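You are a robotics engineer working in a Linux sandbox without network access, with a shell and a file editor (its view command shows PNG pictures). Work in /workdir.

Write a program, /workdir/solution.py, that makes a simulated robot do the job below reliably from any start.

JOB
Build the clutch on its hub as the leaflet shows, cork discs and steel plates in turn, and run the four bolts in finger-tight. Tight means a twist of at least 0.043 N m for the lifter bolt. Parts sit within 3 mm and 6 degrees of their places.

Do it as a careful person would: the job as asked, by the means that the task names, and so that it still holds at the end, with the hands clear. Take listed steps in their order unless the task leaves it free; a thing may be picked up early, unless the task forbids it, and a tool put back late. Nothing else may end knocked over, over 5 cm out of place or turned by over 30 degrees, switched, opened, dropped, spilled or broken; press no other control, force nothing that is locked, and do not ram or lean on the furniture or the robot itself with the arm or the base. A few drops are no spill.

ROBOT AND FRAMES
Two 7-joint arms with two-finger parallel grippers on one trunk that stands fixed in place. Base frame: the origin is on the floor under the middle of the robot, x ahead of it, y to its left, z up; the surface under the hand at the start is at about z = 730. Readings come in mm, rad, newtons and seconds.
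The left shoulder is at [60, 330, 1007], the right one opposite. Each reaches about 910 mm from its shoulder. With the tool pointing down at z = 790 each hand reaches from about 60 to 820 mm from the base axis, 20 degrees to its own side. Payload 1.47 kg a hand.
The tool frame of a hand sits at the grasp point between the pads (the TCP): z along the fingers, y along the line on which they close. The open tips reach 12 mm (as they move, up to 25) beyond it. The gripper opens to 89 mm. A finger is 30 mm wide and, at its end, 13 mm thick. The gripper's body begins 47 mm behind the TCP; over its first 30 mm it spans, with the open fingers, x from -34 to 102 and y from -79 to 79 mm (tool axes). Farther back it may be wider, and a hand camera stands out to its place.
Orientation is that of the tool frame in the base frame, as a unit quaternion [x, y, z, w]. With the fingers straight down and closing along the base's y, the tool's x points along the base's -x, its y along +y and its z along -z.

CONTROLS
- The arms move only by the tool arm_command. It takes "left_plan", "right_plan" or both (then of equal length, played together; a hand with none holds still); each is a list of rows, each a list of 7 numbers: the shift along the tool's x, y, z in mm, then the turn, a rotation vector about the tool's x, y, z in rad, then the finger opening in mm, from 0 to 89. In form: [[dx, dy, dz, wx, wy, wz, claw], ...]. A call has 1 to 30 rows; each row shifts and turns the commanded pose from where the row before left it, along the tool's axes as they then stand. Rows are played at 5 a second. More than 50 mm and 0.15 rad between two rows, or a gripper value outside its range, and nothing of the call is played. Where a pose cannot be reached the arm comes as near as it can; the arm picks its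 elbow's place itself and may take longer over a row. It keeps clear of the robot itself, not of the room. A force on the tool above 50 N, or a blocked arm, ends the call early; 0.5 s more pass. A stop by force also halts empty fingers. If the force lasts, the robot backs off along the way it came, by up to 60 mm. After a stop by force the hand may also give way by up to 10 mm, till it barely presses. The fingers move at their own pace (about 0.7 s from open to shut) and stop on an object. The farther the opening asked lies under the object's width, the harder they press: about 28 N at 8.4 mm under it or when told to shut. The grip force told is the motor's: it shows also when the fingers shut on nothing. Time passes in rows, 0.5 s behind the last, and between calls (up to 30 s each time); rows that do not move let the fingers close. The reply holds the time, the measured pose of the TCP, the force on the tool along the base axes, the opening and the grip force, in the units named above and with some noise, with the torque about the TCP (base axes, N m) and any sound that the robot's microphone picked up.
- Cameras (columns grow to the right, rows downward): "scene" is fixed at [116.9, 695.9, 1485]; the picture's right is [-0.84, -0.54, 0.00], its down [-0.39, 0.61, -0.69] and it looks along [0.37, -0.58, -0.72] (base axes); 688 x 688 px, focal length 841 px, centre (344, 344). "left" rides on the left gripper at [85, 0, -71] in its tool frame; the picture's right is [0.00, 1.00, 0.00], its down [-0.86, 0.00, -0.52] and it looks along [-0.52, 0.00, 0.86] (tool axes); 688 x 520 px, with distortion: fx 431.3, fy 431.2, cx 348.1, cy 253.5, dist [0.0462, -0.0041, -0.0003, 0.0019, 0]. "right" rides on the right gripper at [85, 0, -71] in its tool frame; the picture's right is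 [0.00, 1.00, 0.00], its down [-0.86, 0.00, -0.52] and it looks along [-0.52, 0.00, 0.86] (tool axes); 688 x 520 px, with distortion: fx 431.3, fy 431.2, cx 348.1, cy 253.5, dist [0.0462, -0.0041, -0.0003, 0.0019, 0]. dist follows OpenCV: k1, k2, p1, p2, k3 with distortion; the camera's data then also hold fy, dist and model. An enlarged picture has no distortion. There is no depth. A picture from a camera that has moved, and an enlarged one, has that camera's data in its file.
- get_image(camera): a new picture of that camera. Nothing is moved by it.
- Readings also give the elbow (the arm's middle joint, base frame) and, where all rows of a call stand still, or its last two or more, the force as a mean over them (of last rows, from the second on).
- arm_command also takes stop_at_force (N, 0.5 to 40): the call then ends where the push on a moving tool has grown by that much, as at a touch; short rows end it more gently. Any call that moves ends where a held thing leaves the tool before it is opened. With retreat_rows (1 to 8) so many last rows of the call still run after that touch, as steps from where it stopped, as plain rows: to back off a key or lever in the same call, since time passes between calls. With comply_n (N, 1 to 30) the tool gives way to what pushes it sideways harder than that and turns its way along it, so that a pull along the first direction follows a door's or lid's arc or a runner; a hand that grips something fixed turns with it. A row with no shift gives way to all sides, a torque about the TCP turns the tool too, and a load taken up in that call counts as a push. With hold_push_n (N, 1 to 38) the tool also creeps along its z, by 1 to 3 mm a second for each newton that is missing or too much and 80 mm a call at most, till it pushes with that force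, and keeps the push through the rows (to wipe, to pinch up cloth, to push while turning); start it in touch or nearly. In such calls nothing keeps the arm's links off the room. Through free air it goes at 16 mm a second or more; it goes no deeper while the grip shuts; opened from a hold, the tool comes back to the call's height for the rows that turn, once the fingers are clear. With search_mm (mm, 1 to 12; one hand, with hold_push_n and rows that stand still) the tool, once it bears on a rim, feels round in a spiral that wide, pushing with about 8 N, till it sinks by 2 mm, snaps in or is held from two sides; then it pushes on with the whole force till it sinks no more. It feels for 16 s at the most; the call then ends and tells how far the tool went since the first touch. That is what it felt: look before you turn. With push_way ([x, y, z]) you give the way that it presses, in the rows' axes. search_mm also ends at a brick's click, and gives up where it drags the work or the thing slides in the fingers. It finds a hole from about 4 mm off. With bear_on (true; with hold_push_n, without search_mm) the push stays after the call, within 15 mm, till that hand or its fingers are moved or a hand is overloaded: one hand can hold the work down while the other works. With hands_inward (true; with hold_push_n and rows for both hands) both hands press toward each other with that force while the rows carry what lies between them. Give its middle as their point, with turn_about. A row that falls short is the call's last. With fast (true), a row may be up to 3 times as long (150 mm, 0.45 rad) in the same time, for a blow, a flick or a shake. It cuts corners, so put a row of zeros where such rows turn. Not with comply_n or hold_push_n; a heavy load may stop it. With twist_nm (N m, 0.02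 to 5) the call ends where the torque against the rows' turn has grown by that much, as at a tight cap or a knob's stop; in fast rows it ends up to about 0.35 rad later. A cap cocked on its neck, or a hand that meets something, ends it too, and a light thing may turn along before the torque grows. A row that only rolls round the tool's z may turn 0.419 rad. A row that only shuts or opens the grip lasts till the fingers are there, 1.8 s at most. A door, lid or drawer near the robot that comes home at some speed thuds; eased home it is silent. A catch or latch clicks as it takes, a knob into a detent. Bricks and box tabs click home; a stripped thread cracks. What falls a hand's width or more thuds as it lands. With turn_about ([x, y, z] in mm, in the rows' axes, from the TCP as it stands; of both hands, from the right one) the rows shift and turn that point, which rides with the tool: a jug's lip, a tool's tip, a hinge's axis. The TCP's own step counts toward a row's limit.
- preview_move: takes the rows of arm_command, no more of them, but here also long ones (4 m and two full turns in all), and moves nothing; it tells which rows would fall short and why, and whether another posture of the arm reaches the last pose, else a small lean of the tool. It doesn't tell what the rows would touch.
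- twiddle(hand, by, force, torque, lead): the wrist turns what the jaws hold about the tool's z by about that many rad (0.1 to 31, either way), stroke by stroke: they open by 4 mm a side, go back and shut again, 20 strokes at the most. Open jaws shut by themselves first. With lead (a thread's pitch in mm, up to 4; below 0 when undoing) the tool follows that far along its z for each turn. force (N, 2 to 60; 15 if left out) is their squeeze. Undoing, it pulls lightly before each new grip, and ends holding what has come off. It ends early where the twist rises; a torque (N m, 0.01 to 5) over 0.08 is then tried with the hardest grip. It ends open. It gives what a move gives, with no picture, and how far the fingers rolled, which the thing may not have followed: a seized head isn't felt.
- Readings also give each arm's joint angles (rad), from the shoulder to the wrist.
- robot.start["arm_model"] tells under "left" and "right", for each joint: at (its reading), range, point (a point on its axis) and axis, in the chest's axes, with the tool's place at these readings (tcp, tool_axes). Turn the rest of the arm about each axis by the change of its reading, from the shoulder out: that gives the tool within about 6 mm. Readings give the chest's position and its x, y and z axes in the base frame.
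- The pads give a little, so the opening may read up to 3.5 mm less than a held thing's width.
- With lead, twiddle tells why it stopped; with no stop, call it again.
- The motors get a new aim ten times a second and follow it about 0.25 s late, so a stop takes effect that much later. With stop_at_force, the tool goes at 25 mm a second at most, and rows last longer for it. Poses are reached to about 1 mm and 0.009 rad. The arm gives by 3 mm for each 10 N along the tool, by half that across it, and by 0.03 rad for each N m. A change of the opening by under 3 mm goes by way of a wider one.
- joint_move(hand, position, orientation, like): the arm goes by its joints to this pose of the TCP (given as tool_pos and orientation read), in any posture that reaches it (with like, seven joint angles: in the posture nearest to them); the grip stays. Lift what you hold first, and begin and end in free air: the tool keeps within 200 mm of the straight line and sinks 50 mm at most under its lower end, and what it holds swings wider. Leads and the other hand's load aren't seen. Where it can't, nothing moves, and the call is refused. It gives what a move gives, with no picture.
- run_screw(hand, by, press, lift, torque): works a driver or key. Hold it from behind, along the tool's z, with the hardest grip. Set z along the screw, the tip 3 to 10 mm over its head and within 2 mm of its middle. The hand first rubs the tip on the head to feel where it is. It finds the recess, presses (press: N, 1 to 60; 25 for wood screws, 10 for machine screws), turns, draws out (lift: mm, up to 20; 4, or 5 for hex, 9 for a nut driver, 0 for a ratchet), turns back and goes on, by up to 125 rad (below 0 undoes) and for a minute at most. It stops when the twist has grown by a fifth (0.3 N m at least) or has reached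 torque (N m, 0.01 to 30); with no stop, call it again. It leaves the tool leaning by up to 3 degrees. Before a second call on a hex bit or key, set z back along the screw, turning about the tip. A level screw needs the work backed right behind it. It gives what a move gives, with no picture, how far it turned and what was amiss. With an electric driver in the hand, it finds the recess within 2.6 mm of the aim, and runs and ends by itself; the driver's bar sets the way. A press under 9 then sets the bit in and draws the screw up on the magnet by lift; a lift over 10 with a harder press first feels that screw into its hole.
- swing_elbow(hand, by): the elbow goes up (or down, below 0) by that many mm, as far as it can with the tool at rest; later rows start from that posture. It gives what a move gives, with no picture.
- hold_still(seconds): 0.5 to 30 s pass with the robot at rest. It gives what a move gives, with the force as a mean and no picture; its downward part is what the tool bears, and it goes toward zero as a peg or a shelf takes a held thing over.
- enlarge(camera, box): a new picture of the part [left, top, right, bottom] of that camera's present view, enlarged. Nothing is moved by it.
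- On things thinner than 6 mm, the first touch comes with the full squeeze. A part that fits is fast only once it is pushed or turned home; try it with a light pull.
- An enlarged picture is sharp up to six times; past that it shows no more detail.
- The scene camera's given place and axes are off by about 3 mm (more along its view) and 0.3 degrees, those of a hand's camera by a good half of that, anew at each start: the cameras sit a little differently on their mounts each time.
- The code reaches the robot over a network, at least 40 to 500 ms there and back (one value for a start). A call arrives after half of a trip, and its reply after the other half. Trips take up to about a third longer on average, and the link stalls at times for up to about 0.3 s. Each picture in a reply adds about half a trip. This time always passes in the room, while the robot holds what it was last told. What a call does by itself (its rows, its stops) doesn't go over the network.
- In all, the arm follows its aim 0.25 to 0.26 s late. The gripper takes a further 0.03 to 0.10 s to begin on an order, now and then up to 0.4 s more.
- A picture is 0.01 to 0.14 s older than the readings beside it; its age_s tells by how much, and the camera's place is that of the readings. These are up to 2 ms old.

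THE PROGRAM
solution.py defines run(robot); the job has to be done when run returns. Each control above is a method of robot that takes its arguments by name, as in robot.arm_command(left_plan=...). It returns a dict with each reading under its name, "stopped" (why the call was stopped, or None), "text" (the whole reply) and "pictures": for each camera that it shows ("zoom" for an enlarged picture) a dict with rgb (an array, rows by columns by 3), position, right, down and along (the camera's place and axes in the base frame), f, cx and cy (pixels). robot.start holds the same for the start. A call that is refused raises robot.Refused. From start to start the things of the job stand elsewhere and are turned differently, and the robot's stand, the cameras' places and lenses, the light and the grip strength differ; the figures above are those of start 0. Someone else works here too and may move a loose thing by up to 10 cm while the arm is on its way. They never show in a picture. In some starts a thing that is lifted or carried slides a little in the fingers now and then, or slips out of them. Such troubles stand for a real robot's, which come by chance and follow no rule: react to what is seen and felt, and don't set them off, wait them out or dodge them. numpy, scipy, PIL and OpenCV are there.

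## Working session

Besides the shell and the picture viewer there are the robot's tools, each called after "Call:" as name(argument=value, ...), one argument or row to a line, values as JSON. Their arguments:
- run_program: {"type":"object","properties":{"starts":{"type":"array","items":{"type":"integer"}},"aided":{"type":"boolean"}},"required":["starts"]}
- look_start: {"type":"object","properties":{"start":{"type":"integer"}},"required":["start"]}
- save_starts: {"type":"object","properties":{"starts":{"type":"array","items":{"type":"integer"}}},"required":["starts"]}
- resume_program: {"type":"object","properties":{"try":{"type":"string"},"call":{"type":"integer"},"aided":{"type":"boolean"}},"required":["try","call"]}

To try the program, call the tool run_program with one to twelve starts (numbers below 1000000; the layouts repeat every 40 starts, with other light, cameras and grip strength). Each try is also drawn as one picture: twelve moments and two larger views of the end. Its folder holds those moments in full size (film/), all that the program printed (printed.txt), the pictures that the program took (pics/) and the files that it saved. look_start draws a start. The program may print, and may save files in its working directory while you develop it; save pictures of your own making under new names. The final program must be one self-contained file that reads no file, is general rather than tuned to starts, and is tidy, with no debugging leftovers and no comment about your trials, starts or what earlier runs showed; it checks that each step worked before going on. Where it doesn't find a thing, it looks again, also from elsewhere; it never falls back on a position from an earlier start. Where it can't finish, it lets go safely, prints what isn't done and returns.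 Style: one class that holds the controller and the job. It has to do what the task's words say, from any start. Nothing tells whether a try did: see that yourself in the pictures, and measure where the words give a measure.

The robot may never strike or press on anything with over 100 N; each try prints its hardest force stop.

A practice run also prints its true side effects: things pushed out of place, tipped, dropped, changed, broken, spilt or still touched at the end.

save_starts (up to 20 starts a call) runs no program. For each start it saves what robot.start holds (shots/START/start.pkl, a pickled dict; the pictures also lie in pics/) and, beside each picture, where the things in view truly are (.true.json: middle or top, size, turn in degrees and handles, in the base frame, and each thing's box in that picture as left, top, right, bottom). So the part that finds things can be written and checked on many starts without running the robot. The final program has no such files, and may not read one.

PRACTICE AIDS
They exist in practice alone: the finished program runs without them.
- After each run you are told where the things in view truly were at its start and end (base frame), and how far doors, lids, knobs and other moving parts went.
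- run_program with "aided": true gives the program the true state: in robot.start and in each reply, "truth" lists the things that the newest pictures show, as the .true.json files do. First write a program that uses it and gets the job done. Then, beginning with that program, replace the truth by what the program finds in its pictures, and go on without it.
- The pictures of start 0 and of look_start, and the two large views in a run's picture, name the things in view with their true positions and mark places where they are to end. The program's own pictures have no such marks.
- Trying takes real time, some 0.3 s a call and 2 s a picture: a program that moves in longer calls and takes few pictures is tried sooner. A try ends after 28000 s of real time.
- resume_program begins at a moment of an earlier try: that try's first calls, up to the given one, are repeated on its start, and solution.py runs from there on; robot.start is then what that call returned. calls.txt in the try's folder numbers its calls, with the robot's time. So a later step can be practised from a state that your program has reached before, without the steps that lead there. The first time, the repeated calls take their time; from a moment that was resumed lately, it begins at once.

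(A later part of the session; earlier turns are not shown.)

```bash
cd /workdir; ls; ls dev; wc -l src/*; cat src/a_base.py src/b_shapes.py
```

```text
dev
pics
runs
shots
solution.py
src
src_bak_1630
start0
view
__pycache__
build.py
e1.py
e2.py
e3.py
e4.py
e5.py
e6.py
e7.py
e8.py
ed.py
fake.py
hooks.py
hubs.pkl
lib.py
m_hub.py
m_noise.py
m_parts.py
meas.py
mon.log
mon.sh
mont.py
noise.pkl
q.py
q2.py
reg.py
rib.py
rib2.py
rib3.py
show.py
surv.py
t1.py
t2.py
t3.py
t4.py
t5.py
t6.py
t7.py
t8.py
t9.py
tests.py
truth.py
why.py
x1.py
x2.py
x3.py
x4.py
x5.py
x6.py
x7.py
xlib.py
   109 src/a_base.py
   127 src/b_shapes.py
   268 src/c_fit.py
   117 src/d_hand.py
   190 src/e_room.py
   166 src/f_hint.py
   140 src/m_core.py
   167 src/n_travel.py
   146 src/o_find.py
   266 src/p_handle.py
   266 src/q_job.py
  1962 total
"""Builds a multi-plate clutch on its hub with two arms and their hand cameras.

Lengths are in mm, angles in radians unless a name or a docstring says degrees.
A pose is a pair (position, rotation matrix).
"""
from bisect import bisect
from functools import partial
from itertools import islice, product
from operator import attrgetter, itemgetter
from types import SimpleNamespace as Record

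import cv2
import numpy as np
from scipy.spatial.distance import cdist
from scipy.spatial.transform import Rotation

HANDS = ("left", "right")
RINGS, ROUND, SLIM = ("cork", "steel"), ("cork", "steel", "gold"), ("spring", "bolt")
UP = np.array([0.0, 0.0, 1.0])
FINGERS_DOWN = np.diag([-1.0, 1.0, -1.0])
TABLE = 730.0
BOARD_TOP, RIB_TOP = TABLE + 6, TABLE + 13
CRUISE = TABLE + 115
HOVER = 15.0
RELEASE = 5.5
ROLL = 23.0
FINGER_TIGHT = 0.1
OVERVIEW, CLOSE_VIEW = 390.0, 250.0
LIKELY = 0.4
DRAW_BACK = 45.0
WORK_AREA = np.array([(-140.0, -465.0), (420.0, 520.0)])


# ---------------------------------------------------------------- geometry

def without(things, thing):
    return [other for other in things if other is not thing]


def unit(v):
    v = np.asarray(v, float)
    return v / np.maximum(norm(v), 1e-9)[..., None]


def norm(v):
    return np.sqrt(np.einsum("...i,...i->...", v, v))


def turn(vector):
    """Rotation matrix of a rotation vector."""
    return cv2.Rodrigues(np.array(vector, float))[0]


def turn_of(matrix):
    return cv2.Rodrigues(matrix)[0].ravel()


def about_x(degrees):
    return turn([np.radians(degrees), 0, 0])


def about_y(degrees):
    return turn([0, np.radians(degrees), 0])


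def about_z(degrees):
    return turn([0, 0, np.radians(degrees)])


def swing(start, end):
    """The shortest rotation that takes one direction to another."""
    axis = np.cross(unit(start), unit(end))
    if norm(axis) < 1e-9:
        axis = np.cross(unit(start), [0.6, 0.8, 0.0]) * 1e-8
    return turn(unit(axis * 1e6) * np.arctan2(norm(axis), unit(start) @ unit(end)))


def degrees_between(a, b):
    return np.degrees(np.arccos(np.clip(unit(a) @ unit(b), -1, 1)))


def wrap(value, period=360.0):
    return (value + period / 2) % period - period / 2


def heading(v):
    """Degrees from the x axis to a vector, seen from above."""
    return np.degrees(np.arctan2(v[1], v[0]))


def spoke(degrees):
    a = np.radians(degrees)
    return np.stack([np.cos(a), np.sin(a), 0 * a], -1)


def to_world(pose, points):
    return np.asarray(points, float) @ pose[1].T + pose[0]


def to_local(pose, points):
    return (np.asarray(points, float) - pose[0]) @ pose[1]


def compose(outer, inner):
    return to_world(outer, inner[0]), outer[1] @ inner[1]


def inverse(pose):
    return -pose[1].T @ pose[0], pose[1].T


# ------------------------------------------------------------------ shapes
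# A shape has its origin under its middle and z along its axis. It is a set of
# edge points (place, tangent, normal of the wall, +1 for an upper edge or -1
# for a lower one, 1 if the edge looks the same at any turn about z) and a set
# of tubes (x, y, inner radius, outer radius, bottom, top) that hide edges.

def arc(radius, degrees, centre=(0, 0), hole=False):
    """Points of a circle at the given angles, with the normals of its wall."""
    way = spoke(np.asarray(degrees, float).ravel())
    return way * radius + [*centre, 0], -way if hole else way


def circle(radius, count, centre=(0, 0), hole=False):
    return arc(radius, (np.arange(count) + 0.5) * 360 / count, centre, hole)


def repeated(points, normals, count, first=0.0):
    turns = [about_z(first + 360 / count * k) for k in range(count)]
    flat = [np.c_[np.array(a, float), np.zeros(len(a))] for a in (points, normals)]
    return tuple(np.vstack([a @ t.T for t in turns]) for a in flat)


def edge(contour, z, side=1, is_round=False):
    points, normals = contour
    tags = np.tile([side, is_round], (len(points), 1))
    return np.c_[points + z * UP, np.cross(UP, normals), normals, tags]


def wall(contour, bottom, top, is_round=False):
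    return np.vstack([edge(contour, top, 1, is_round), edge(contour, bottom, -1, is_round)])


def shape(edges, tubes, period, flanks=()):
    tubes = np.array(tubes, float)
    return Record(edges=np.vstack(edges), tubes=tubes, period=period, flanks=flanks,
                  radius=(norm(tubes[:, :2]) + tubes[:, 3]).max(), height=tubes[:, 5].max())


def twelfths(*offsets):
    return np.add.outer(np.arange(12) * 30.0, offsets)


def teeth(root, tip, width):
    """Tips and flanks of twelve square teeth."""
    way, half, middle = np.sign(tip - root), width / 2, (root + tip) / 2
    return repeated([(tip, -half / 2), (tip, half / 2), (middle, -half), (middle, half)],
                    [(way, 0), (way, 0), (0, -1), (0, 1)], 12)


def star_rim():
    half = np.array([(20.4, 5), (22.2, 9), (23.2, 14.3), (22.5, 18.7)])
    slant = spoke(np.array([-25.0, -21, 0, 22]))[:, :2]
    return repeated([(19, 0), *half, (21.1, 21.1), *half[:, ::-1]],
                    [(1, 0), *slant, (0.707, 0.707), *slant[:, ::-1]], 4)


def hub_shape():
    sides = ([(58.6, y) for y in range(-60, 61, 15)], [(x, 68.4) for x in range(-48, 49, 16)])
    edges = [wall(circle(51.8, 60), FLANGE_TOP - 4, FLANGE_TOP, True),
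             edge(circle(36.1, 48), DRUM_TOP, 1, True),
             edge(circle(34.2, 48, hole=True), DRUM_TOP, 1, True),
             edge(repeated(sides[0], [(1, 0)] * len(sides[0]), 2), 0),
             edge(repeated(sides[1], [(0, 1)] * len(sides[1]), 2), 0)]
    edges += [edge(circle(3.15, 12, p, hole=True), POST_TOP) for p in POSTS]
    posts = [(*p, 0, 5, 30, POST_TOP) for p in POSTS]
    tubes = [(0, 0, 0, 51.8, FLANGE_TOP - 4, FLANGE_TOP), (0, 0, 34.2, 36.1, FLANGE_TOP, DRUM_TOP),
             (0, 0, 34.2, 39, FLANGE_TOP, DRUM_TOP - 6), (0, 0, 0, 25, 0, FLANGE_TOP),
             *[(*screw, 0, 7.5, 0, 5.5) for screw in SCREWS]]
    return shape(edges, tubes + posts, 180, [(*p, 5, DRUM_TOP + 2, POST_TOP - 2) for p in POSTS])


def bolt_shape():
    corners = [[*(5.77 * spoke(angle) + z * UP), *UP, *spoke(angle + slant), 0, 0]
               for angle in np.arange(30.0, 360, 60) for z, slant in ((15.5, -25), (16.7, 25), (17.9, -25), (19.1, 25))]
    edges = [edge(circle(4.45, 16), 21, 1, True), wall(circle(7, 28), 13, 14.15, True),
             edge(circle(2.9, 10), 0.4, -1, True), corners,
             edge(repeated([(5, -1.73), (5, 0), (5, 1.73)], [(1, 0)] * 3, 6), 20.4)]
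    return shape(edges, [(0, 0, 0, 3, 0, 13), (0, 0, 0, 7, 13, 14.15), (0, 0, 0, 5.2, 14.15, 20.4)], 60,
                 [(0, 0, 2.8, 1, 12)])


def coil(turns=5.5, end=0.9, rise=2.05, radius=6.8, low=1.08):
    """The middle of a spring's wire; the coils at its ends lie closer."""
    along = np.linspace(0, turns, int(turns * 64))
    heights = np.interp(along, [0, end, turns - end, turns], [low, low + rise, 22 - low - rise, 22 - low])
    return radius * spoke(360 * along) + heights[:, None] * UP


COIL, WIRE = coil(), 1.06
POST = 14.85
POSTS = [(POST, POST), (-POST, -POST), (-POST, POST), (POST, -POST)]
SCREWS = list(product((-48, 48), (-58, 58)))
FLANGE, FLANGE_TOP, DRUM_TOP, POST_TOP = 51.8, 26.0, 51.8, 71.6
BASE_SIZE, BASE_TOP, BOLT_SEAT = np.array([58.6, 68.4]), TABLE + 8, 61.7
STEPS = [*[(RINGS[k % 2], (0, 0, FLANGE_TOP - 0.2 + 2.22 * k)) for k in range(7)], ("gold", (0, 0, 41.8)),
         *[("spring", (*post, 46.0)) for post in POSTS], ("star", (0, 0, 68.2)), *[("bolt", (*post, 68.0)) for post in POSTS]]
NAMES = {"cork": "cork disc", "steel": "steel plate", "gold": "pressure plate", "spring": "spring",
         "star": "star plate", "bolt": "bolt"}
SHAPES = {
    "hub": hub_shape(),
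    "posts": shape([edge(circle(3.15, 24, p, hole=True), POST_TOP) for p in POSTS],
                   [(*p, 0, 5, 30, POST_TOP) for p in POSTS], 90),
    "cork": shape([edge(arc(50.7, twelfths(3.5, 11, 19, 26.5)), 3, 1, True),
                   edge(circle(40.7, 48, hole=True), 3, 1, True),
                   edge(circle(40.05, 48, hole=True), 2.1, 1, True),
                   edge(circle(40.05, 48, hole=True), 0.7, -1, True),
                   edge(teeth(52, 57, 11.2), 2.3)],
                  [(0, 0, 40.1, 51, 0, 3)], 30),
    "steel": shape([wall(circle(51.1, 72), 0, 2, True),
                    wall(arc(40.2, twelfths(8, 15, 22), hole=True), 0, 2, True),
                    edge(teeth(40.2, 37.3, 6.2), 2)],
                   [(0, 0, 40.2, 51.1, 0, 2)], 30),
    "gold": shape([edge(circle(51.5, 60), 13.4, 1, True), edge(circle(52.9, 60), 12, 1, True),
                   edge(circle(52.9, 60), 1, -1, True),
                   edge(circle(29.7, 40, hole=True), 12.6, 1, True),
                   edge(circle(11.3, 20, hole=True), 3.4, 1, True),
                   *[edge(circle(5.5, 12, p, hole=True), 3.4) for p in POSTS]],
                  [(0, 0, 29.3, 53, 0, 12.4), (0, 0, 11.3, 30, 0, 3.4)], 90),
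    "star": shape([wall(star_rim(), 0.4, 4.7),
                   edge(circle(10.45, 28), 7.5, 1, True), edge(circle(7, 20), 7.5, 1, True),
                   *[edge(circle(5.5, 12, p, hole=True), 5) for p in POSTS]],
                  [(0, 0, 5, 13, 0, 8), *[(*p, 5.5, 8.5, 0, 5) for p in POSTS]], 90),
    "spring": shape([wall(circle(6.85, 24), 1.8, 20.2, True)], [(0, 0, 5.7, 8, 0, 22)], 360),
    "bolt": bolt_shape(),
}
```

```bash
cd /workdir; cat src/c_fit.py
```

```text
# ------------------------------------------------------ pictures and fitting

def make_view(picture):
    """A picture without distortion, with the pose of its camera."""
    u, _, v = np.linalg.svd(np.array([picture["right"], picture["down"], picture["along"]]).T)
    rgb = np.asarray(picture["rgb"])
    return Record(rgb=rgb, pose=(np.array(picture["position"], float), u @ v), focal=picture["f"],
                  centre=np.array([picture["cx"], picture["cy"]]) - 0.5, blurred={},
                  free=np.ones(rgb.shape[:2], np.uint8))


def project(view, points):
    local = to_local(view.pose, points)
    return view.centre + view.focal * local[..., :2] / np.maximum(local[..., 2:], 1.0)


def on_level(view, pixels, z):
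    """Where the rays through these pixels meet the height z."""
    flat = (np.asarray(pixels, float) - view.centre) / view.focal
    rays = np.concatenate([flat, np.ones_like(flat[..., :1])], -1) @ view.pose[1].T
    return view.pose[0] + rays * ((z - view.pose[0][2]) / np.minimum(rays[..., 2], -1e-3))[..., None]


def sample(image, pixels, border=cv2.BORDER_REPLICATE):
    grid = np.asarray(pixels, np.float32)
    rows = grid.reshape(-1, grid.shape[-2] if grid.ndim > 2 else 1, 2)
    values = cv2.remap(image, rows, None, cv2.INTER_LINEAR, borderMode=border)
    return values.reshape(grid.shape[:-1] + image.shape[2:])


def in_sight(view, points):
    """Which points fall inside the picture and beside the fingers."""
    return sample(view.free, project(view, points), cv2.BORDER_CONSTANT) > 0


def log_image(view, blur=0.8):
    if blur not in view.blurred:
        smooth = cv2.GaussianBlur(view.rgb.astype(np.float32), (0, 0), blur)
        view.blurred[blur] = np.log(smooth + 25)
    return view.blurred[blur]


def behind_tubes(points, eye, tubes, skin=0.3):
    """Which points the tubes hide from the eye; a negative skin fattens the tubes."""
    way = eye - points
    x, y, inner, outer, bottom, top = tubes.T[..., None]
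    rise = np.where(abs(way[:, 2]) < 1e-6, 1e-6, way[:, 2])
    ends = np.clip((np.array([bottom + skin, top - skin]) - points[:, 2]) / rise, 0, 1)
    first, last = ends.min(0), ends.max(0)
    start, flat = points[:, 0] - x + 1j * (points[:, 1] - y), way[:, 0] + 1j * way[:, 1] + 1e-6
    near, *far = (abs(start + t * flat) for t in (np.clip(-(start / flat).real, first, last), first, last))
    return ((last > first) & (near < outer - skin) & (np.maximum(*far) > inner + skin)).any(0)


def behind_things(points, view, things, skin=-0.8):
    hidden, centre = np.zeros(len(points), bool), points.mean(0)
    sight, size = unit(view.pose[0] - centre), norm(points - centre).max()
    for thing in things:
        model, offset = SHAPES[thing.kind], thing.pose[0] - centre
        if norm(offset - sight * (offset @ sight)) < size + np.hypot(model.radius, model.height):
            hidden |= behind_tubes(to_local(thing.pose, points), to_local(thing.pose, view.pose[0]), model.tubes, skin)
    return hidden


def spring_envelope(eye):
    """The outline of a spring at any twist: its end coils and the flanks between them."""
    ends = SHAPES["spring"].edges
    sight, sideways = unit(eye - ends[:, :3]), unit(np.cross(ends[:, 3:6], eye - ends[:, :3]))
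    sideways *= WIRE * np.sign(sideways[:, 2:] * ends[:, 9:10] + 1e-9)
    facing = sight[:, 2] * ends[:, 9]
    rims = np.c_[ends[:, :3] + sideways, ends[:, 3:6]][(facing > 0) | ((sight * ends[:, 6:9]).sum(1) > 0)]
    bore = np.c_[ends[:, :3] - sideways, ends[:, 3:6]][facing > 0.45]
    flanks = flank_lines(eye, 0, 0, 7.85, 2, 20) if norm(unit(eye - 11 * UP)[:2]) > 0.3 else rims[:0]
    return np.vstack([rims, bore, flanks])


def spring_coils(eye):
    """Both sides of a spring's wire, where no other coil hides them."""
    middles, tangents = COIL[2::4], np.gradient(COIL, axis=0)[2::4]
    sideways = WIRE * unit(np.cross(tangents, eye - middles))
    points = np.vstack([middles + sideways, middles - sideways])
    sight = unit(eye - points)
    ahead = sight @ COIL.T - (sight * points).sum(1)[:, None]
    apart = (COIL ** 2).sum(1) - 2 * points @ COIL.T + (points ** 2).sum(1)[:, None] - ahead ** 2
    hidden = ((apart < (0.95 * WIRE) ** 2) & (ahead > 0)).any(1)
    return np.c_[points, np.tile(unit(tangents), (2, 1))][~hidden]


def flank_lines(eye, x, y, radius, bottom, top):
    across = unit(np.cross(UP, eye - [x, y, 0])) * radius
    axis = np.outer(np.arange(bottom, top + 0.1, 1.5), UP) + [x, y, 0]
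    return np.c_[np.vstack([axis - across, axis + across]), np.tile(UP, (2 * len(axis), 1))]


def outline(view, kind, pose, covers=(), round_only=False):
    """Places and tangents of the edges of a shape that the view shows."""
    model = SHAPES[kind]
    eye = to_local(pose, view.pose[0])
    if kind == "spring":
        edges = spring_envelope(eye) if round_only else spring_coils(eye)
    else:
        edges = model.edges[model.edges[:, 10] > 0] if round_only else model.edges
        sight = unit(eye - edges[:, :3])
        edges = edges[(sight[:, 2] * edges[:, 9] > 0) | ((sight * edges[:, 6:9]).sum(1) > 0.1), :6]
        edges = np.vstack([edges] + [flank_lines(eye, *flank) for flank in model.flanks
                                     if abs(unit(eye - [*flank[:2], flank[4]])[2]) < 0.96])
        edges = edges[~behind_tubes(edges[:, :3], eye, model.tubes)]
    points, tangents = to_world(pose, edges[:, :3]), edges[:, 3:] @ pose[1].T
    if not len(points):
        return points, tangents
    seen = in_sight(view, points) & ~behind_things(points, view, covers)
    return points[seen], tangents[seen]


def edge_frames(view, points, tangents, origin):
    """Pixels, their normals, and how far each moves along its normal as the pose changes."""
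    pixels = project(view, points)
    along = unit(project(view, points + 0.1 * tangents) - pixels)
    normals = np.c_[along[:, 1], -along[:, 0]]
    depth = to_local(view.pose, points)[:, 2:]
    slope = np.c_[view.focal * normals, -((pixels - view.centre) * normals).sum(1)] / depth
    slope = slope @ view.pose[1].T
    return pixels, normals, np.c_[slope, np.cross(points - origin, slope)]


def edge_profiles(view, pixels, normals, reach, step):
    """Offsets along the normals, and the contrast found at each."""
    count = int(np.ceil(reach / step)) + 1
    offsets = np.arange(-count, count + 1) * step
    blur = 0.8 if step < 1.1 else 1.6 if step < 2.2 else 3.0
    values = sample(log_image(view, blur), pixels[:, None] + offsets[:, None] * normals[:, None])
    return offsets[1:-1], norm(values[:, 2:] - values[:, :-2]) * (blur + 0.5) / step


def edge_worth(contrast):
    return contrast ** 2 / (contrast ** 2 + 0.15 ** 2)


def nearest_edges(view, pixels, normals, reach):
    """Offset of the best edge near each pixel, and how much it can be trusted."""
    step = max(0.5, reach / 8)
    offsets, contrast = edge_profiles(view, pixels, normals, reach * 1.3, step)
    before, here, after = contrast[:, :-2], contrast[:, 1:-1], contrast[:, 2:]
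    peaks = here * (here >= before) * (here >= after)
    best = (np.sqrt(peaks) * np.exp(-(offsets[1:-1] / reach) ** 2)).argmax(1)
    rows = np.arange(len(best))
    before, here, after = before[rows, best], here[rows, best], after[rows, best]
    shift = np.clip(0.5 * (before - after) / (before - 2 * here + after - 1e-6), -0.5, 0.5)
    return offsets[1 + best] + shift * step, edge_worth(peaks[rows, best])


def moved(pose, change):
    return pose[0] + change[:3], turn(change[3:]) @ pose[1]


def change_between(start, end):
    return np.r_[end[0] - start[0], turn_of(end[1] @ start[1].T)]


def spread(across, upward, tilt, twist):
    """Covariance of a pose from deviations in mm and degrees."""
    return np.diag(np.r_[across, across, upward, np.radians([tilt, tilt, twist])] ** 2)


def pixels_per_mm(view, point):
    return view.focal / max(to_local(view.pose, point)[2], 20.0)


def camera_doubt(view, thing):
    """How far a camera that is not quite where it should be may misplace a thing."""
    error = 0.6 + 0.005 * norm(view.pose[0] - thing.pose[0])
    return spread(error, error, 1.2, 1.2)


def search_pose(view, kind, pose, doubt, covers, round_only):
    """Random search, coarse to fine, for the pose whose edges lie on the most contrast."""
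    random = np.random.default_rng(0)
    root = np.linalg.cholesky(doubt)
    for scale in (1.0, 0.4, 0.15):
        points, tangents = outline(view, kind, pose, covers, round_only)
        if len(points) < 12:
            break
        pixels, normals, slopes = edge_frames(view, points, tangents, pose[0])
        slopes = slopes @ root * scale
        reach = min(3 * norm(slopes).max(), 120)
        if reach < 2.5:
            break
        step = max(0.7, reach / 22)
        offsets, contrast = edge_profiles(view, pixels, normals, reach, step)
        worth = edge_worth(contrast) + 0.25 * np.minimum(contrast, 1)
        worth[:, [0, -1]] = 0
        grid = np.mgrid[-3:3:41j, -3:3:41j].reshape(2, -1).T @ np.linalg.svd(slopes, False)[2][:2]
        trials, rows = np.vstack([grid, random.normal(size=(2000, 6))]), np.arange(len(points))
        for jitter in (0.3, 0.18, 0.1, 0.05, 0):
            columns = np.rint((trials @ slopes.T - offsets[0]) / step).astype(int)
            scores = worth[rows, np.clip(columns, 0, len(offsets) - 1)].mean(1)
            elite = trials[np.argsort(0.004 * (trials ** 2).sum(1) - scores)[:25]]
            trials = np.vstack([elite, np.repeat(elite, 24, 0) + jitter * random.normal(size=(600, 6))])
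        pose = moved(pose, root @ elite[0] * scale)
    return pose


def share_met(view, pixels, normals, met):
    """The share of edges that the picture shows running the right way, in the direction where it is least."""
    ways = 1.2 * np.stack([normals, normals[:, ::-1] * [1, -1]], 1)
    across, along = norm(sample(log_image(view, 1.6), pixels[:, None] + ways)
                         - sample(log_image(view, 1.6), pixels[:, None] - ways)).T
    met = met * np.exp(-(np.arctan2(along, across) / 0.6) ** 4)
    shares = np.linalg.solve(normals.T @ normals + 1e-3 * np.eye(2), normals.T @ (normals * met[:, None]))
    return np.linalg.eigvals(shares).real.min() * min(1, len(met) / 30)


def polish_pose(view, kind, pose, prior, doubt, covers, round_only=False):
    """Robust least squares on the nearest edges; the score is the share of edges that are met."""
    weight = np.linalg.inv(doubt)
    fine = 0.5 + 0.12 * pixels_per_mm(view, pose[0])
    for reach in fine * np.array([3.0, 2.2, 1.6, 1.6]):
        points, tangents = outline(view, kind, pose, covers, round_only)
        if len(points) < 12:
            return Record(kind=kind, pose=pose, doubt=doubt, score=0.0, proof=0.0)
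        pixels, normals, slopes = edge_frames(view, points, tangents, pose[0])
        offsets, trust = nearest_edges(view, pixels, normals, reach)
        change, strayed = np.zeros(6), change_between(prior, pose)
        for _ in range(4):
            misses = offsets - slopes @ change
            weights = trust / (1 + (misses / (0.4 * reach)) ** 2) ** 2 / (1.5 * fine) ** 2
            system = slopes.T @ (slopes * weights[:, None]) + weight
            change = np.linalg.solve(system, slopes.T @ (weights * offsets) - weight @ strayed)
        pose = moved(pose, change)
    met = trust * np.exp(-0.5 * (misses / fine) ** 2)
    return Record(kind=kind, pose=pose, doubt=np.linalg.inv(system), score=met.sum() / max(len(met), 30),
                  proof=share_met(view, pixels + offsets[:, None] * normals, normals, met))


def best_twist(view, kind, pose, covers):
    """The turn about a shape's own axis at which its edges fit best."""
    period = SHAPES[kind].period
    reach = 1 + 0.6 * pixels_per_mm(view, pose[0])
    best = (-1.0, pose)
    for angle in np.arange(24) * period / 24 - period / 2:
        trial = (pose[0], pose[1] @ about_z(angle))
        points, tangents = outline(view, kind, trial, covers)
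        if len(points) >= 12:
            offsets, trust = nearest_edges(view, *edge_frames(view, points, tangents, pose[0])[:2], reach)
            score = (trust * np.exp(-(offsets / reach) ** 2)).mean()
            if score > best[0]:
                best = (score, trial)
    return best[1]


def fit(view, kind, pose, doubt, covers=(), any_twist=False):
    """The thing of this kind that the view shows near a pose."""
    found = search_pose(view, kind, pose, doubt, covers, any_twist)
    if any_twist:
        rough = polish_pose(view, kind, found, pose, doubt, covers, True)
        if rough.score < 0.6 * LIKELY:
            return rough
        twisted = best_twist(view, kind, rough.pose, covers)
        pose = (pose[0], pose[1] @ rough.pose[1].T @ twisted[1])
        found = search_pose(view, kind, twisted, 2 * rough.doubt + spread(0.4, 0.6, 1, 1), covers, False)
    return polish_pose(view, kind, found, pose, doubt, covers)


def convincing(found, extra=0.0):
    """Whether a fit is good enough; a bolt has so few edges that it has to prove more."""
    return found.score > LIKELY + extra and (found.kind != "bolt" or found.proof > 0.3 + extra)
```

```bash
cd /workdir; cat src/d_hand.py src/e_room.py
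```

```text
# ------------------------------------------------------------- hand and arm

CAMERA_WAY = unit([-0.5175, 0, 0.8557])
MOUNT = (np.array([85.0, 0, -71]), np.array([[0, 1, 0], np.cross(CAMERA_WAY, [0, 1, 0]), CAMERA_WAY]).T)
FRAME = np.array([688, 520])
LENS_FOCAL, LENS_CENTRE = 431.3, np.array([348.1, 253.5])
WIDE_OPEN = 89.0


def tip_reach(opening):
    """How far the finger tips stand beyond the tool's origin."""
    return np.sqrt(52.7 ** 2 - (opening / 2 - 9.5) ** 2) - 27.3


def hand_boxes(opening, shut=None):
    """Boxes (low corner, high corner) that the hand fills as it shuts; in its tool frame, fingers first."""
    shut = opening if shut is None else shut
    half, tip = opening / 2, max(tip_reach(opening), tip_reach(shut))
    finger = [((-15.5, shut / 2, tip - 57), (15.5, half + 9.5, tip)),
              ((-15.5, shut / 2, tip - 57), (15.5, half + 12.8, tip - 4)),
              ((-16, half, -95), (16, 44 + 0.82 * half, tip - 35 - half / 2))]
    mirrored = [((x0, -y1, z0), (x1, -y0, z1)) for (x0, y0, z0), (x1, y1, z1) in finger]
    body = [((-38, -52, -160), (38, 52, -46)), ((30, -16, -102), (109, 16, -60)),
            ((-58, -25, -122), (-30, 25, -80)), ((-48, -48, -290), (48, 48, -160))]
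    return np.array([box for pair in zip(finger, mirrored) for box in pair] + body, float)


def box_corners(boxes):
    return np.stack([boxes[..., corner, [0, 1, 2]] for corner in product((0, 1), repeat=3)], -2)


def finger_outline(opening):
    """Places and tangents of the fingers' outline as the hand camera sees it."""
    half, tip = opening / 2, tip_reach(opening)
    rows = []
    for side in (-1, 1):
        rows += [(x, side * half, tip - 1.2, 1, 0, 0) for x in np.arange(-10, 10.1, 1.5)]
        rows += [(-15, side * half, tip - z, 0, 0, 1) for z in np.arange(6, 26, 1.5)]
        rows += [(16, side * (half + 6.8), tip - z, 0, 0, 1) for z in np.arange(5, 17, 1.5)]
        rows += [(15.03, side * (half + y), tip - 1.38, 0, 1, 0) for y in np.arange(3, 6.1, 0.4)]
    rows = np.array(rows)
    return rows[:, :3], rows[:, 3:]


def mount_from_fingers(views, opening):
    """The pose of a hand camera in its tool frame that puts the fingers where these views show them."""
    points, tangents = finger_outline(opening)
    shift = np.zeros(3)
    for search in (2.5, 0.5, 0):
        found = []
        for view in views:
            view.pose = (MOUNT[0] + shift, MOUNT[1])
            seen = in_sight(view, points)
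            pixels, normals, slopes = edge_frames(view, points[seen], tangents[seen], 0)
            found.append((view, pixels, normals, -slopes[:, :3]))
        slopes = np.vstack([item[3] for item in found])
        if search:
            reach = 9 * search * norm(slopes).max() / 3
            profiles = [edge_profiles(*item[:3], reach, reach / 40) for item in found]
            offsets, worth = profiles[0][0], np.minimum(np.vstack([p[1] for p in profiles]), 1)
            trials = np.random.default_rng(0).normal(size=(20000, 3)) * search
            columns = np.rint((trials @ slopes.T - offsets[0]) / (reach / 40)).astype(int)
            scores = worth[np.arange(len(worth)), np.clip(columns, 0, len(offsets) - 1)].mean(1)
            shift = shift + trials[scores.argmax()]
        else:
            offsets, trust = np.hstack([nearest_edges(*item[:3], 4.0) for item in found])
            shift = shift + np.linalg.lstsq(slopes * trust[:, None], offsets * trust, rcond=None)[0]
    return MOUNT[0] + shift, MOUNT[1]


def arm_chain(model, angles):
    """Points and axes of the joints, and the tool's pose, for these joint angles."""
    origin, axes = model.chest, np.eye(3)
    points, ways = [], []
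    for way, point, angle in zip(model.axes, model.points, angles - model.at):
        points.append(axes @ point + origin)
        ways.append(axes @ way)
        step = turn(way * angle)
        origin, axes = origin + axes @ (point - step @ point), axes @ step
    return np.array(points), np.array(ways), compose((origin, axes), model.tool)


def arm_angles(model, pose, lean=0.0):
    """Joint angles for a tool pose with the elbow up and leaning inward by so many mm, or None."""
    wrist = pose[0] - 247 * pose[1][:, 2] - model.shoulder
    if norm(wrist) > 720:
        return None
    bearing = heading(wrist)
    inward = spoke(bearing + 90) * model.side
    angles = np.array([model.side * np.radians(bearing), 0.2, 0, 1.7, 0, 1.5, 0])
    left = arm_chain(model, angles)[2][1].T @ pose[1]
    angles[6] = model.side * np.arctan2(left[1, 0] - left[0, 1], left[0, 0] + left[1, 1])
    for leaning in (False, True) if lean else (False,):
        for _ in range(30):
            points, ways, tool = arm_chain(model, angles)
            if leaning:
                row = np.r_[np.cross(ways[:3], points[3] - points[:3]) @ inward, 0, 0, 0, 0]
                off = lean - (points[3] - model.shoulder) @ inward
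            else:
                row, off = np.eye(7)[2] * 200, -200 * angles[2]
            miss = np.r_[pose[0] - tool[0], 200 * turn_of(pose[1] @ tool[1].T), off]
            if norm(miss) < 0.05:
                break
            slopes = np.vstack([np.cross(ways, tool[0] - points).T, 200 * ways.T, row])
            step = np.linalg.solve(slopes.T @ slopes + 9 * np.eye(7), slopes.T @ miss)
            angles = angles + step * min(1, 0.4 / abs(step).max())
    angles[6] = wrap(angles[6], 2 * np.pi)
    inside = (angles > model.limits[:, 0] + 0.1) & (angles < model.limits[:, 1] - 0.1)
    return angles if norm(miss[:6]) < 0.3 and inside.all() and angles[3] > 0.6 else None


def forearm_edge(points, ways):
    """The least y of the right forearm, whose motor stands out sideways at the elbow."""
    along = unit(points[4] - points[3])
    return min((points[3] - 120 * ways[3])[1] - 32, (points[3] + 100 * along - 100 * ways[3])[1] - 45)


# ------------------------------------------------------------ room and grips
# Obstacles are rows of x, y, z and a radius.

def surface(model):
    """Points spread over a shape, a few mm apart."""
    points = [model.edges[:, :3]]
    for x, y, inner, outer, bottom, top in model.tubes:
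        for radius in np.linspace(inner, outer, int((outer - inner) / 6) + 2):
            levels = int((top - bottom) / 6) + 2 if radius in (inner, outer) else 2
            ring = circle(radius, max(6, int(radius * 1.8)), (x, y))[0]
            points += [ring + z * UP for z in np.linspace(bottom, top, levels)]
    points = np.vstack(points)
    return points[np.unique(np.rint(points / [2, 2, 1]), axis=0, return_index=True)[1]]


SURFACES = {kind: surface(model) for kind, model in SHAPES.items()}
BASE_PLATE = np.mgrid[-56:57:4, -66:67:4, -3:-2].reshape(3, -1).T


def skin(thing):
    return to_world(thing.pose, SURFACES[thing.kind])


def middle(thing):
    return to_world(thing.pose, UP * SHAPES[thing.kind].height / 2)


def balls(points, radius):
    return np.c_[points, np.full(len(points), radius)]


def box_gaps(boxes, points, radii):
    """For each box, how far the nearest ball is from it; below zero if one is inside."""
    if not len(points):
        return np.full(len(boxes), 99.0)
    outside = np.maximum(boxes[:, None, 0] - points, points - boxes[:, None, 1])
    return (norm(np.maximum(outside, 0)) + np.minimum(outside.max(2), 0) - radii).min(1)


def ball_gap(first, second):
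    if not len(first) or not len(second):
        return 99.0
    return (cdist(first[:, :3], second[:, :3]) - first[:, 3:] - second[:, 3]).min()


def arm_balls(points):
    """Balls that fill an arm from the elbow to the wrist."""
    return balls(np.vstack([np.linspace(points[3], points[4], 7), np.linspace(points[4], points[6], 3)[1:]]), 55)


def poses_between(start, end, step):
    """Poses along a straight line, both ends included, at most a step apart."""
    change = change_between(start, end)
    count = int(max(1, np.ceil(norm(change[:3]) / step), np.ceil(norm(change[3:]) / 0.12)))
    return [moved(start, change * k / count) for k in range(count + 1)]


def hand_axes(yaw, lean):
    """Tool axes; a positive lean raises the camera, and at yaw 180 the camera is ahead."""
    return about_z(yaw) @ about_y(lean) @ FINGERS_DOWN


def make_grip(thing, frame, yaw, lean, point, below, width, cost, across=None, play=7.0, squeeze=None, least=None):
    """A grip on a point, with the fingers reaching so far below it along the frame's z.

    The point lies so far across the pads from their middle; left out, it lies over their lowest corner.
    """
    axes, slant = frame @ hand_axes(yaw, lean), np.radians(abs(lean))
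    if across is None:
        across = np.sign(lean) * min(below / (2 * np.sin(slant) + 1e-9) - 16, 0)
        back = (below - (16 - abs(across)) * np.sin(slant)) / np.cos(slant)
    else:
        back = below * np.cos(slant)
    pose = (point - axes @ [across, 0, tip_reach(width) - back], axes)
    return Record(local=compose(inverse(thing.pose), pose), way=frame[:, 2], width=width, cost=cost,
                  opening=width + play, claw=0.0 if squeeze is None else width - squeeze,
                  point=to_local(thing.pose, point), below=below, least=below - 1.2 if least is None else least,
                  floored=False)


def rim_grips(thing):
    """Pinches across the rim of a disc or plate, with upright fingers or with their corners.

    The farther the fingers reach past the rim, the surer the grip; the last resort is to feel for what lies under it.
    """
    cork, half = thing.kind == "cork", SHAPES[thing.kind].height / 2
    outer = 57 if cork else 51.1
    for lean, reach, cost in ((0, 3, 0), (30, 5, 3), (45, 5, 3), (0, 1.7, 3), (45, 2.7, 6), (0, -0.5, 7), (30, -0.5, 12)):
        inner, least = 40.1 if lean else 37.3, max(-0.8, reach - 1.2 - 0.5 * thing.failures)
        for angle, side in product(range(15 if lean and not cork else 0, 360, 30), (-90, 90)):
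            point = to_world(thing.pose, spoke(float(angle)) * (inner + outer) / 2 + half * UP)
            grip = make_grip(thing, thing.pose[1], angle + side, lean, point, half + reach, outer - inner, cost,
                             None if lean else 0, squeeze=7.5, least=half + least)
            grip.floored = reach < 0
            yield grip


def plate_grips(thing):
    """Pinches across the raised rim of the pressure plate."""
    for angle, side, (rank, lean) in product(range(0, 360, 15), (-90, 90), enumerate((30, 45))):
        point = to_world(thing.pose, spoke(float(angle)) * 41 + 9.5 * UP)
        yield make_grip(thing, thing.pose[1], angle + side, lean, point, 4.0, 23.7, rank, least=1.5)


def star_grips(thing):
    """Grips over two sides of the star plate, or over two opposite lobes."""
    point = to_world(thing.pose, 2.5 * UP)
    for yaw, (lean, cost) in product(range(0, 360, 90), ((0, 0), (15, 3), (-15, 4), (30, 4), (45, 5))):
        yield make_grip(thing, thing.pose[1], yaw + 45, lean, point, 2.5 if lean else 2, 59.6, cost + 1, play=8)
        if abs(lean) < 20:
            yield make_grip(thing, thing.pose[1], yaw, lean, point, 3.5 if lean else 2, 46.4, cost, play=8)


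def standing_grips(thing):
    """Grips on the upper end of a spring that stands, or on the flats of a bolt's head."""
    spring = thing.kind == "spring"
    frame, point = (np.eye(3), middle(thing) + 5 * UP) if spring else (thing.pose[1], to_world(thing.pose, 18.5 * UP))
    below, width = (7, 16) if spring else (3.5, 10.5)
    for yaw in range(0, 360, 15):
        askew = 0 if spring else abs(wrap(yaw - 30, 60)) / 15
        for lean, cost in ((30, 0), (15, 1), (42, 2), (0, 3)) if spring else ((15, 0), (0, 1), (30, 1), (42, 3)):
            yield make_grip(thing, frame, yaw, lean, point, below, width, cost + askew, play=9)
        for lean, across in ((0, -10), (0, 10), (-10, -10), (10, 10)):
            yield make_grip(thing, frame, yaw, lean, point, min(below, 4.5), width, 4 + askew, across, play=9)


def lying_grips(thing):
    """Grips from behind on a spring or bolt that lies, such that it can be stood on end."""
    axis = thing.pose[1][:, 2]
    if thing.kind == "spring":
        ends, width = [(middle(thing) + 4 * way, way) for way in (axis, -axis)], 16
    else:
        ends, width = [(to_world(thing.pose, 13.6 * UP), axis)], 14
    for (point, way), (lean, cost) in product(ends, ((60, 0), (52, 1), (45, 2.5), (-28, 4), (35, 5))):
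        yield make_grip(thing, np.eye(3), heading(way) + 180 * (lean < 0), lean, point, 5, width, cost, play=9, least=3)


def stands(thing):
    return abs(thing.pose[1][2, 2]) > 0.8


def is_upside_down(thing):
    return thing.kind == "bolt" and thing.pose[1][2, 2] < -0.8


def grips_on(thing):
    if is_upside_down(thing):
        return []
    makers = {"cork": rim_grips, "steel": rim_grips, "gold": plate_grips, "star": star_grips}
    return list(makers.get(thing.kind, standing_grips if stands(thing) else lying_grips)(thing))


def clear_run(thing, way, obstacles):
    """How far a thing has to be pushed one way till it stands free, or None if it meets something first."""
    points, centre = skin(thing), middle(thing)
    radius = norm((points - centre)[:, :2]).max()
    above = obstacles[obstacles[:, 2] + obstacles[:, 3] > points[:, 2].min() + 3.5]
    beside = above[above[:, 2] - above[:, 3] < points[:, 2].max() - 3]
    for length in np.arange(4.0, 80, 4):
        free, passing = ((norm(group[:, :2] - (centre + length * way)[:2]) - group[:, 3]).min(initial=99.0)
                         for group in (above, beside))
        if passing < min(radius, 8) - 2:
            return None
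        if length > 12 and free > radius + 3:
            return length
    return None


def shoves_for(thing, obstacles, hub):
    """Pushes with the side of one slanting finger of the open hand, or of both fingers shut."""
    points, centre = skin(thing), middle(thing)
    on_base = (abs(to_local(hub.pose, centre)[:2]) < BASE_SIZE).all()
    height = (BASE_TOP if on_base else points[:, 2].min() + 1) + (14 if is_upside_down(thing) else 1.5)
    for angle in range(0, 360, 10):
        way = spoke(float(angle))
        length = clear_run(thing, way, obstacles)
        if length is None:
            continue
        drops = on_base and (abs(to_local(hub.pose, centre + length * way)[:2]) > BASE_SIZE - 3).any()
        behind = centre - way * (((centre - points) @ way).max() + 20.5)
        for side, flip, bite, (rank, slope) in product((-90, 90), (-1, 1), (8, 6, 4, 2), enumerate((90, 60, 45, 38, 32, 27))):
            ahead, slant, opening = spoke(angle + side + 0.0), np.radians(slope), WIDE_OPEN * (slope < 50)
            along = ahead * np.cos(slant) - UP * np.sin(slant)
            axes = np.c_[flip * way, np.cross(along, flip * way), along]
            tip = np.r_[(behind + bite * ahead)[:2], height + 9.5 * np.cos(slant) + 1.2 * (slope < 35)]
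            start = (tip - axes @ [0, -np.sign(axes[2, 1]) * opening / 2, tip_reach(opening)], axes)
            cost = length / 25 + 0.3 * rank + 0.1 * (7 - bite) ** 2 + 3 * max(0, -way[0]) + 1.5 * drops
            yield Record(start=start, way=way, length=length + 5, opening=opening, cost=cost)
```

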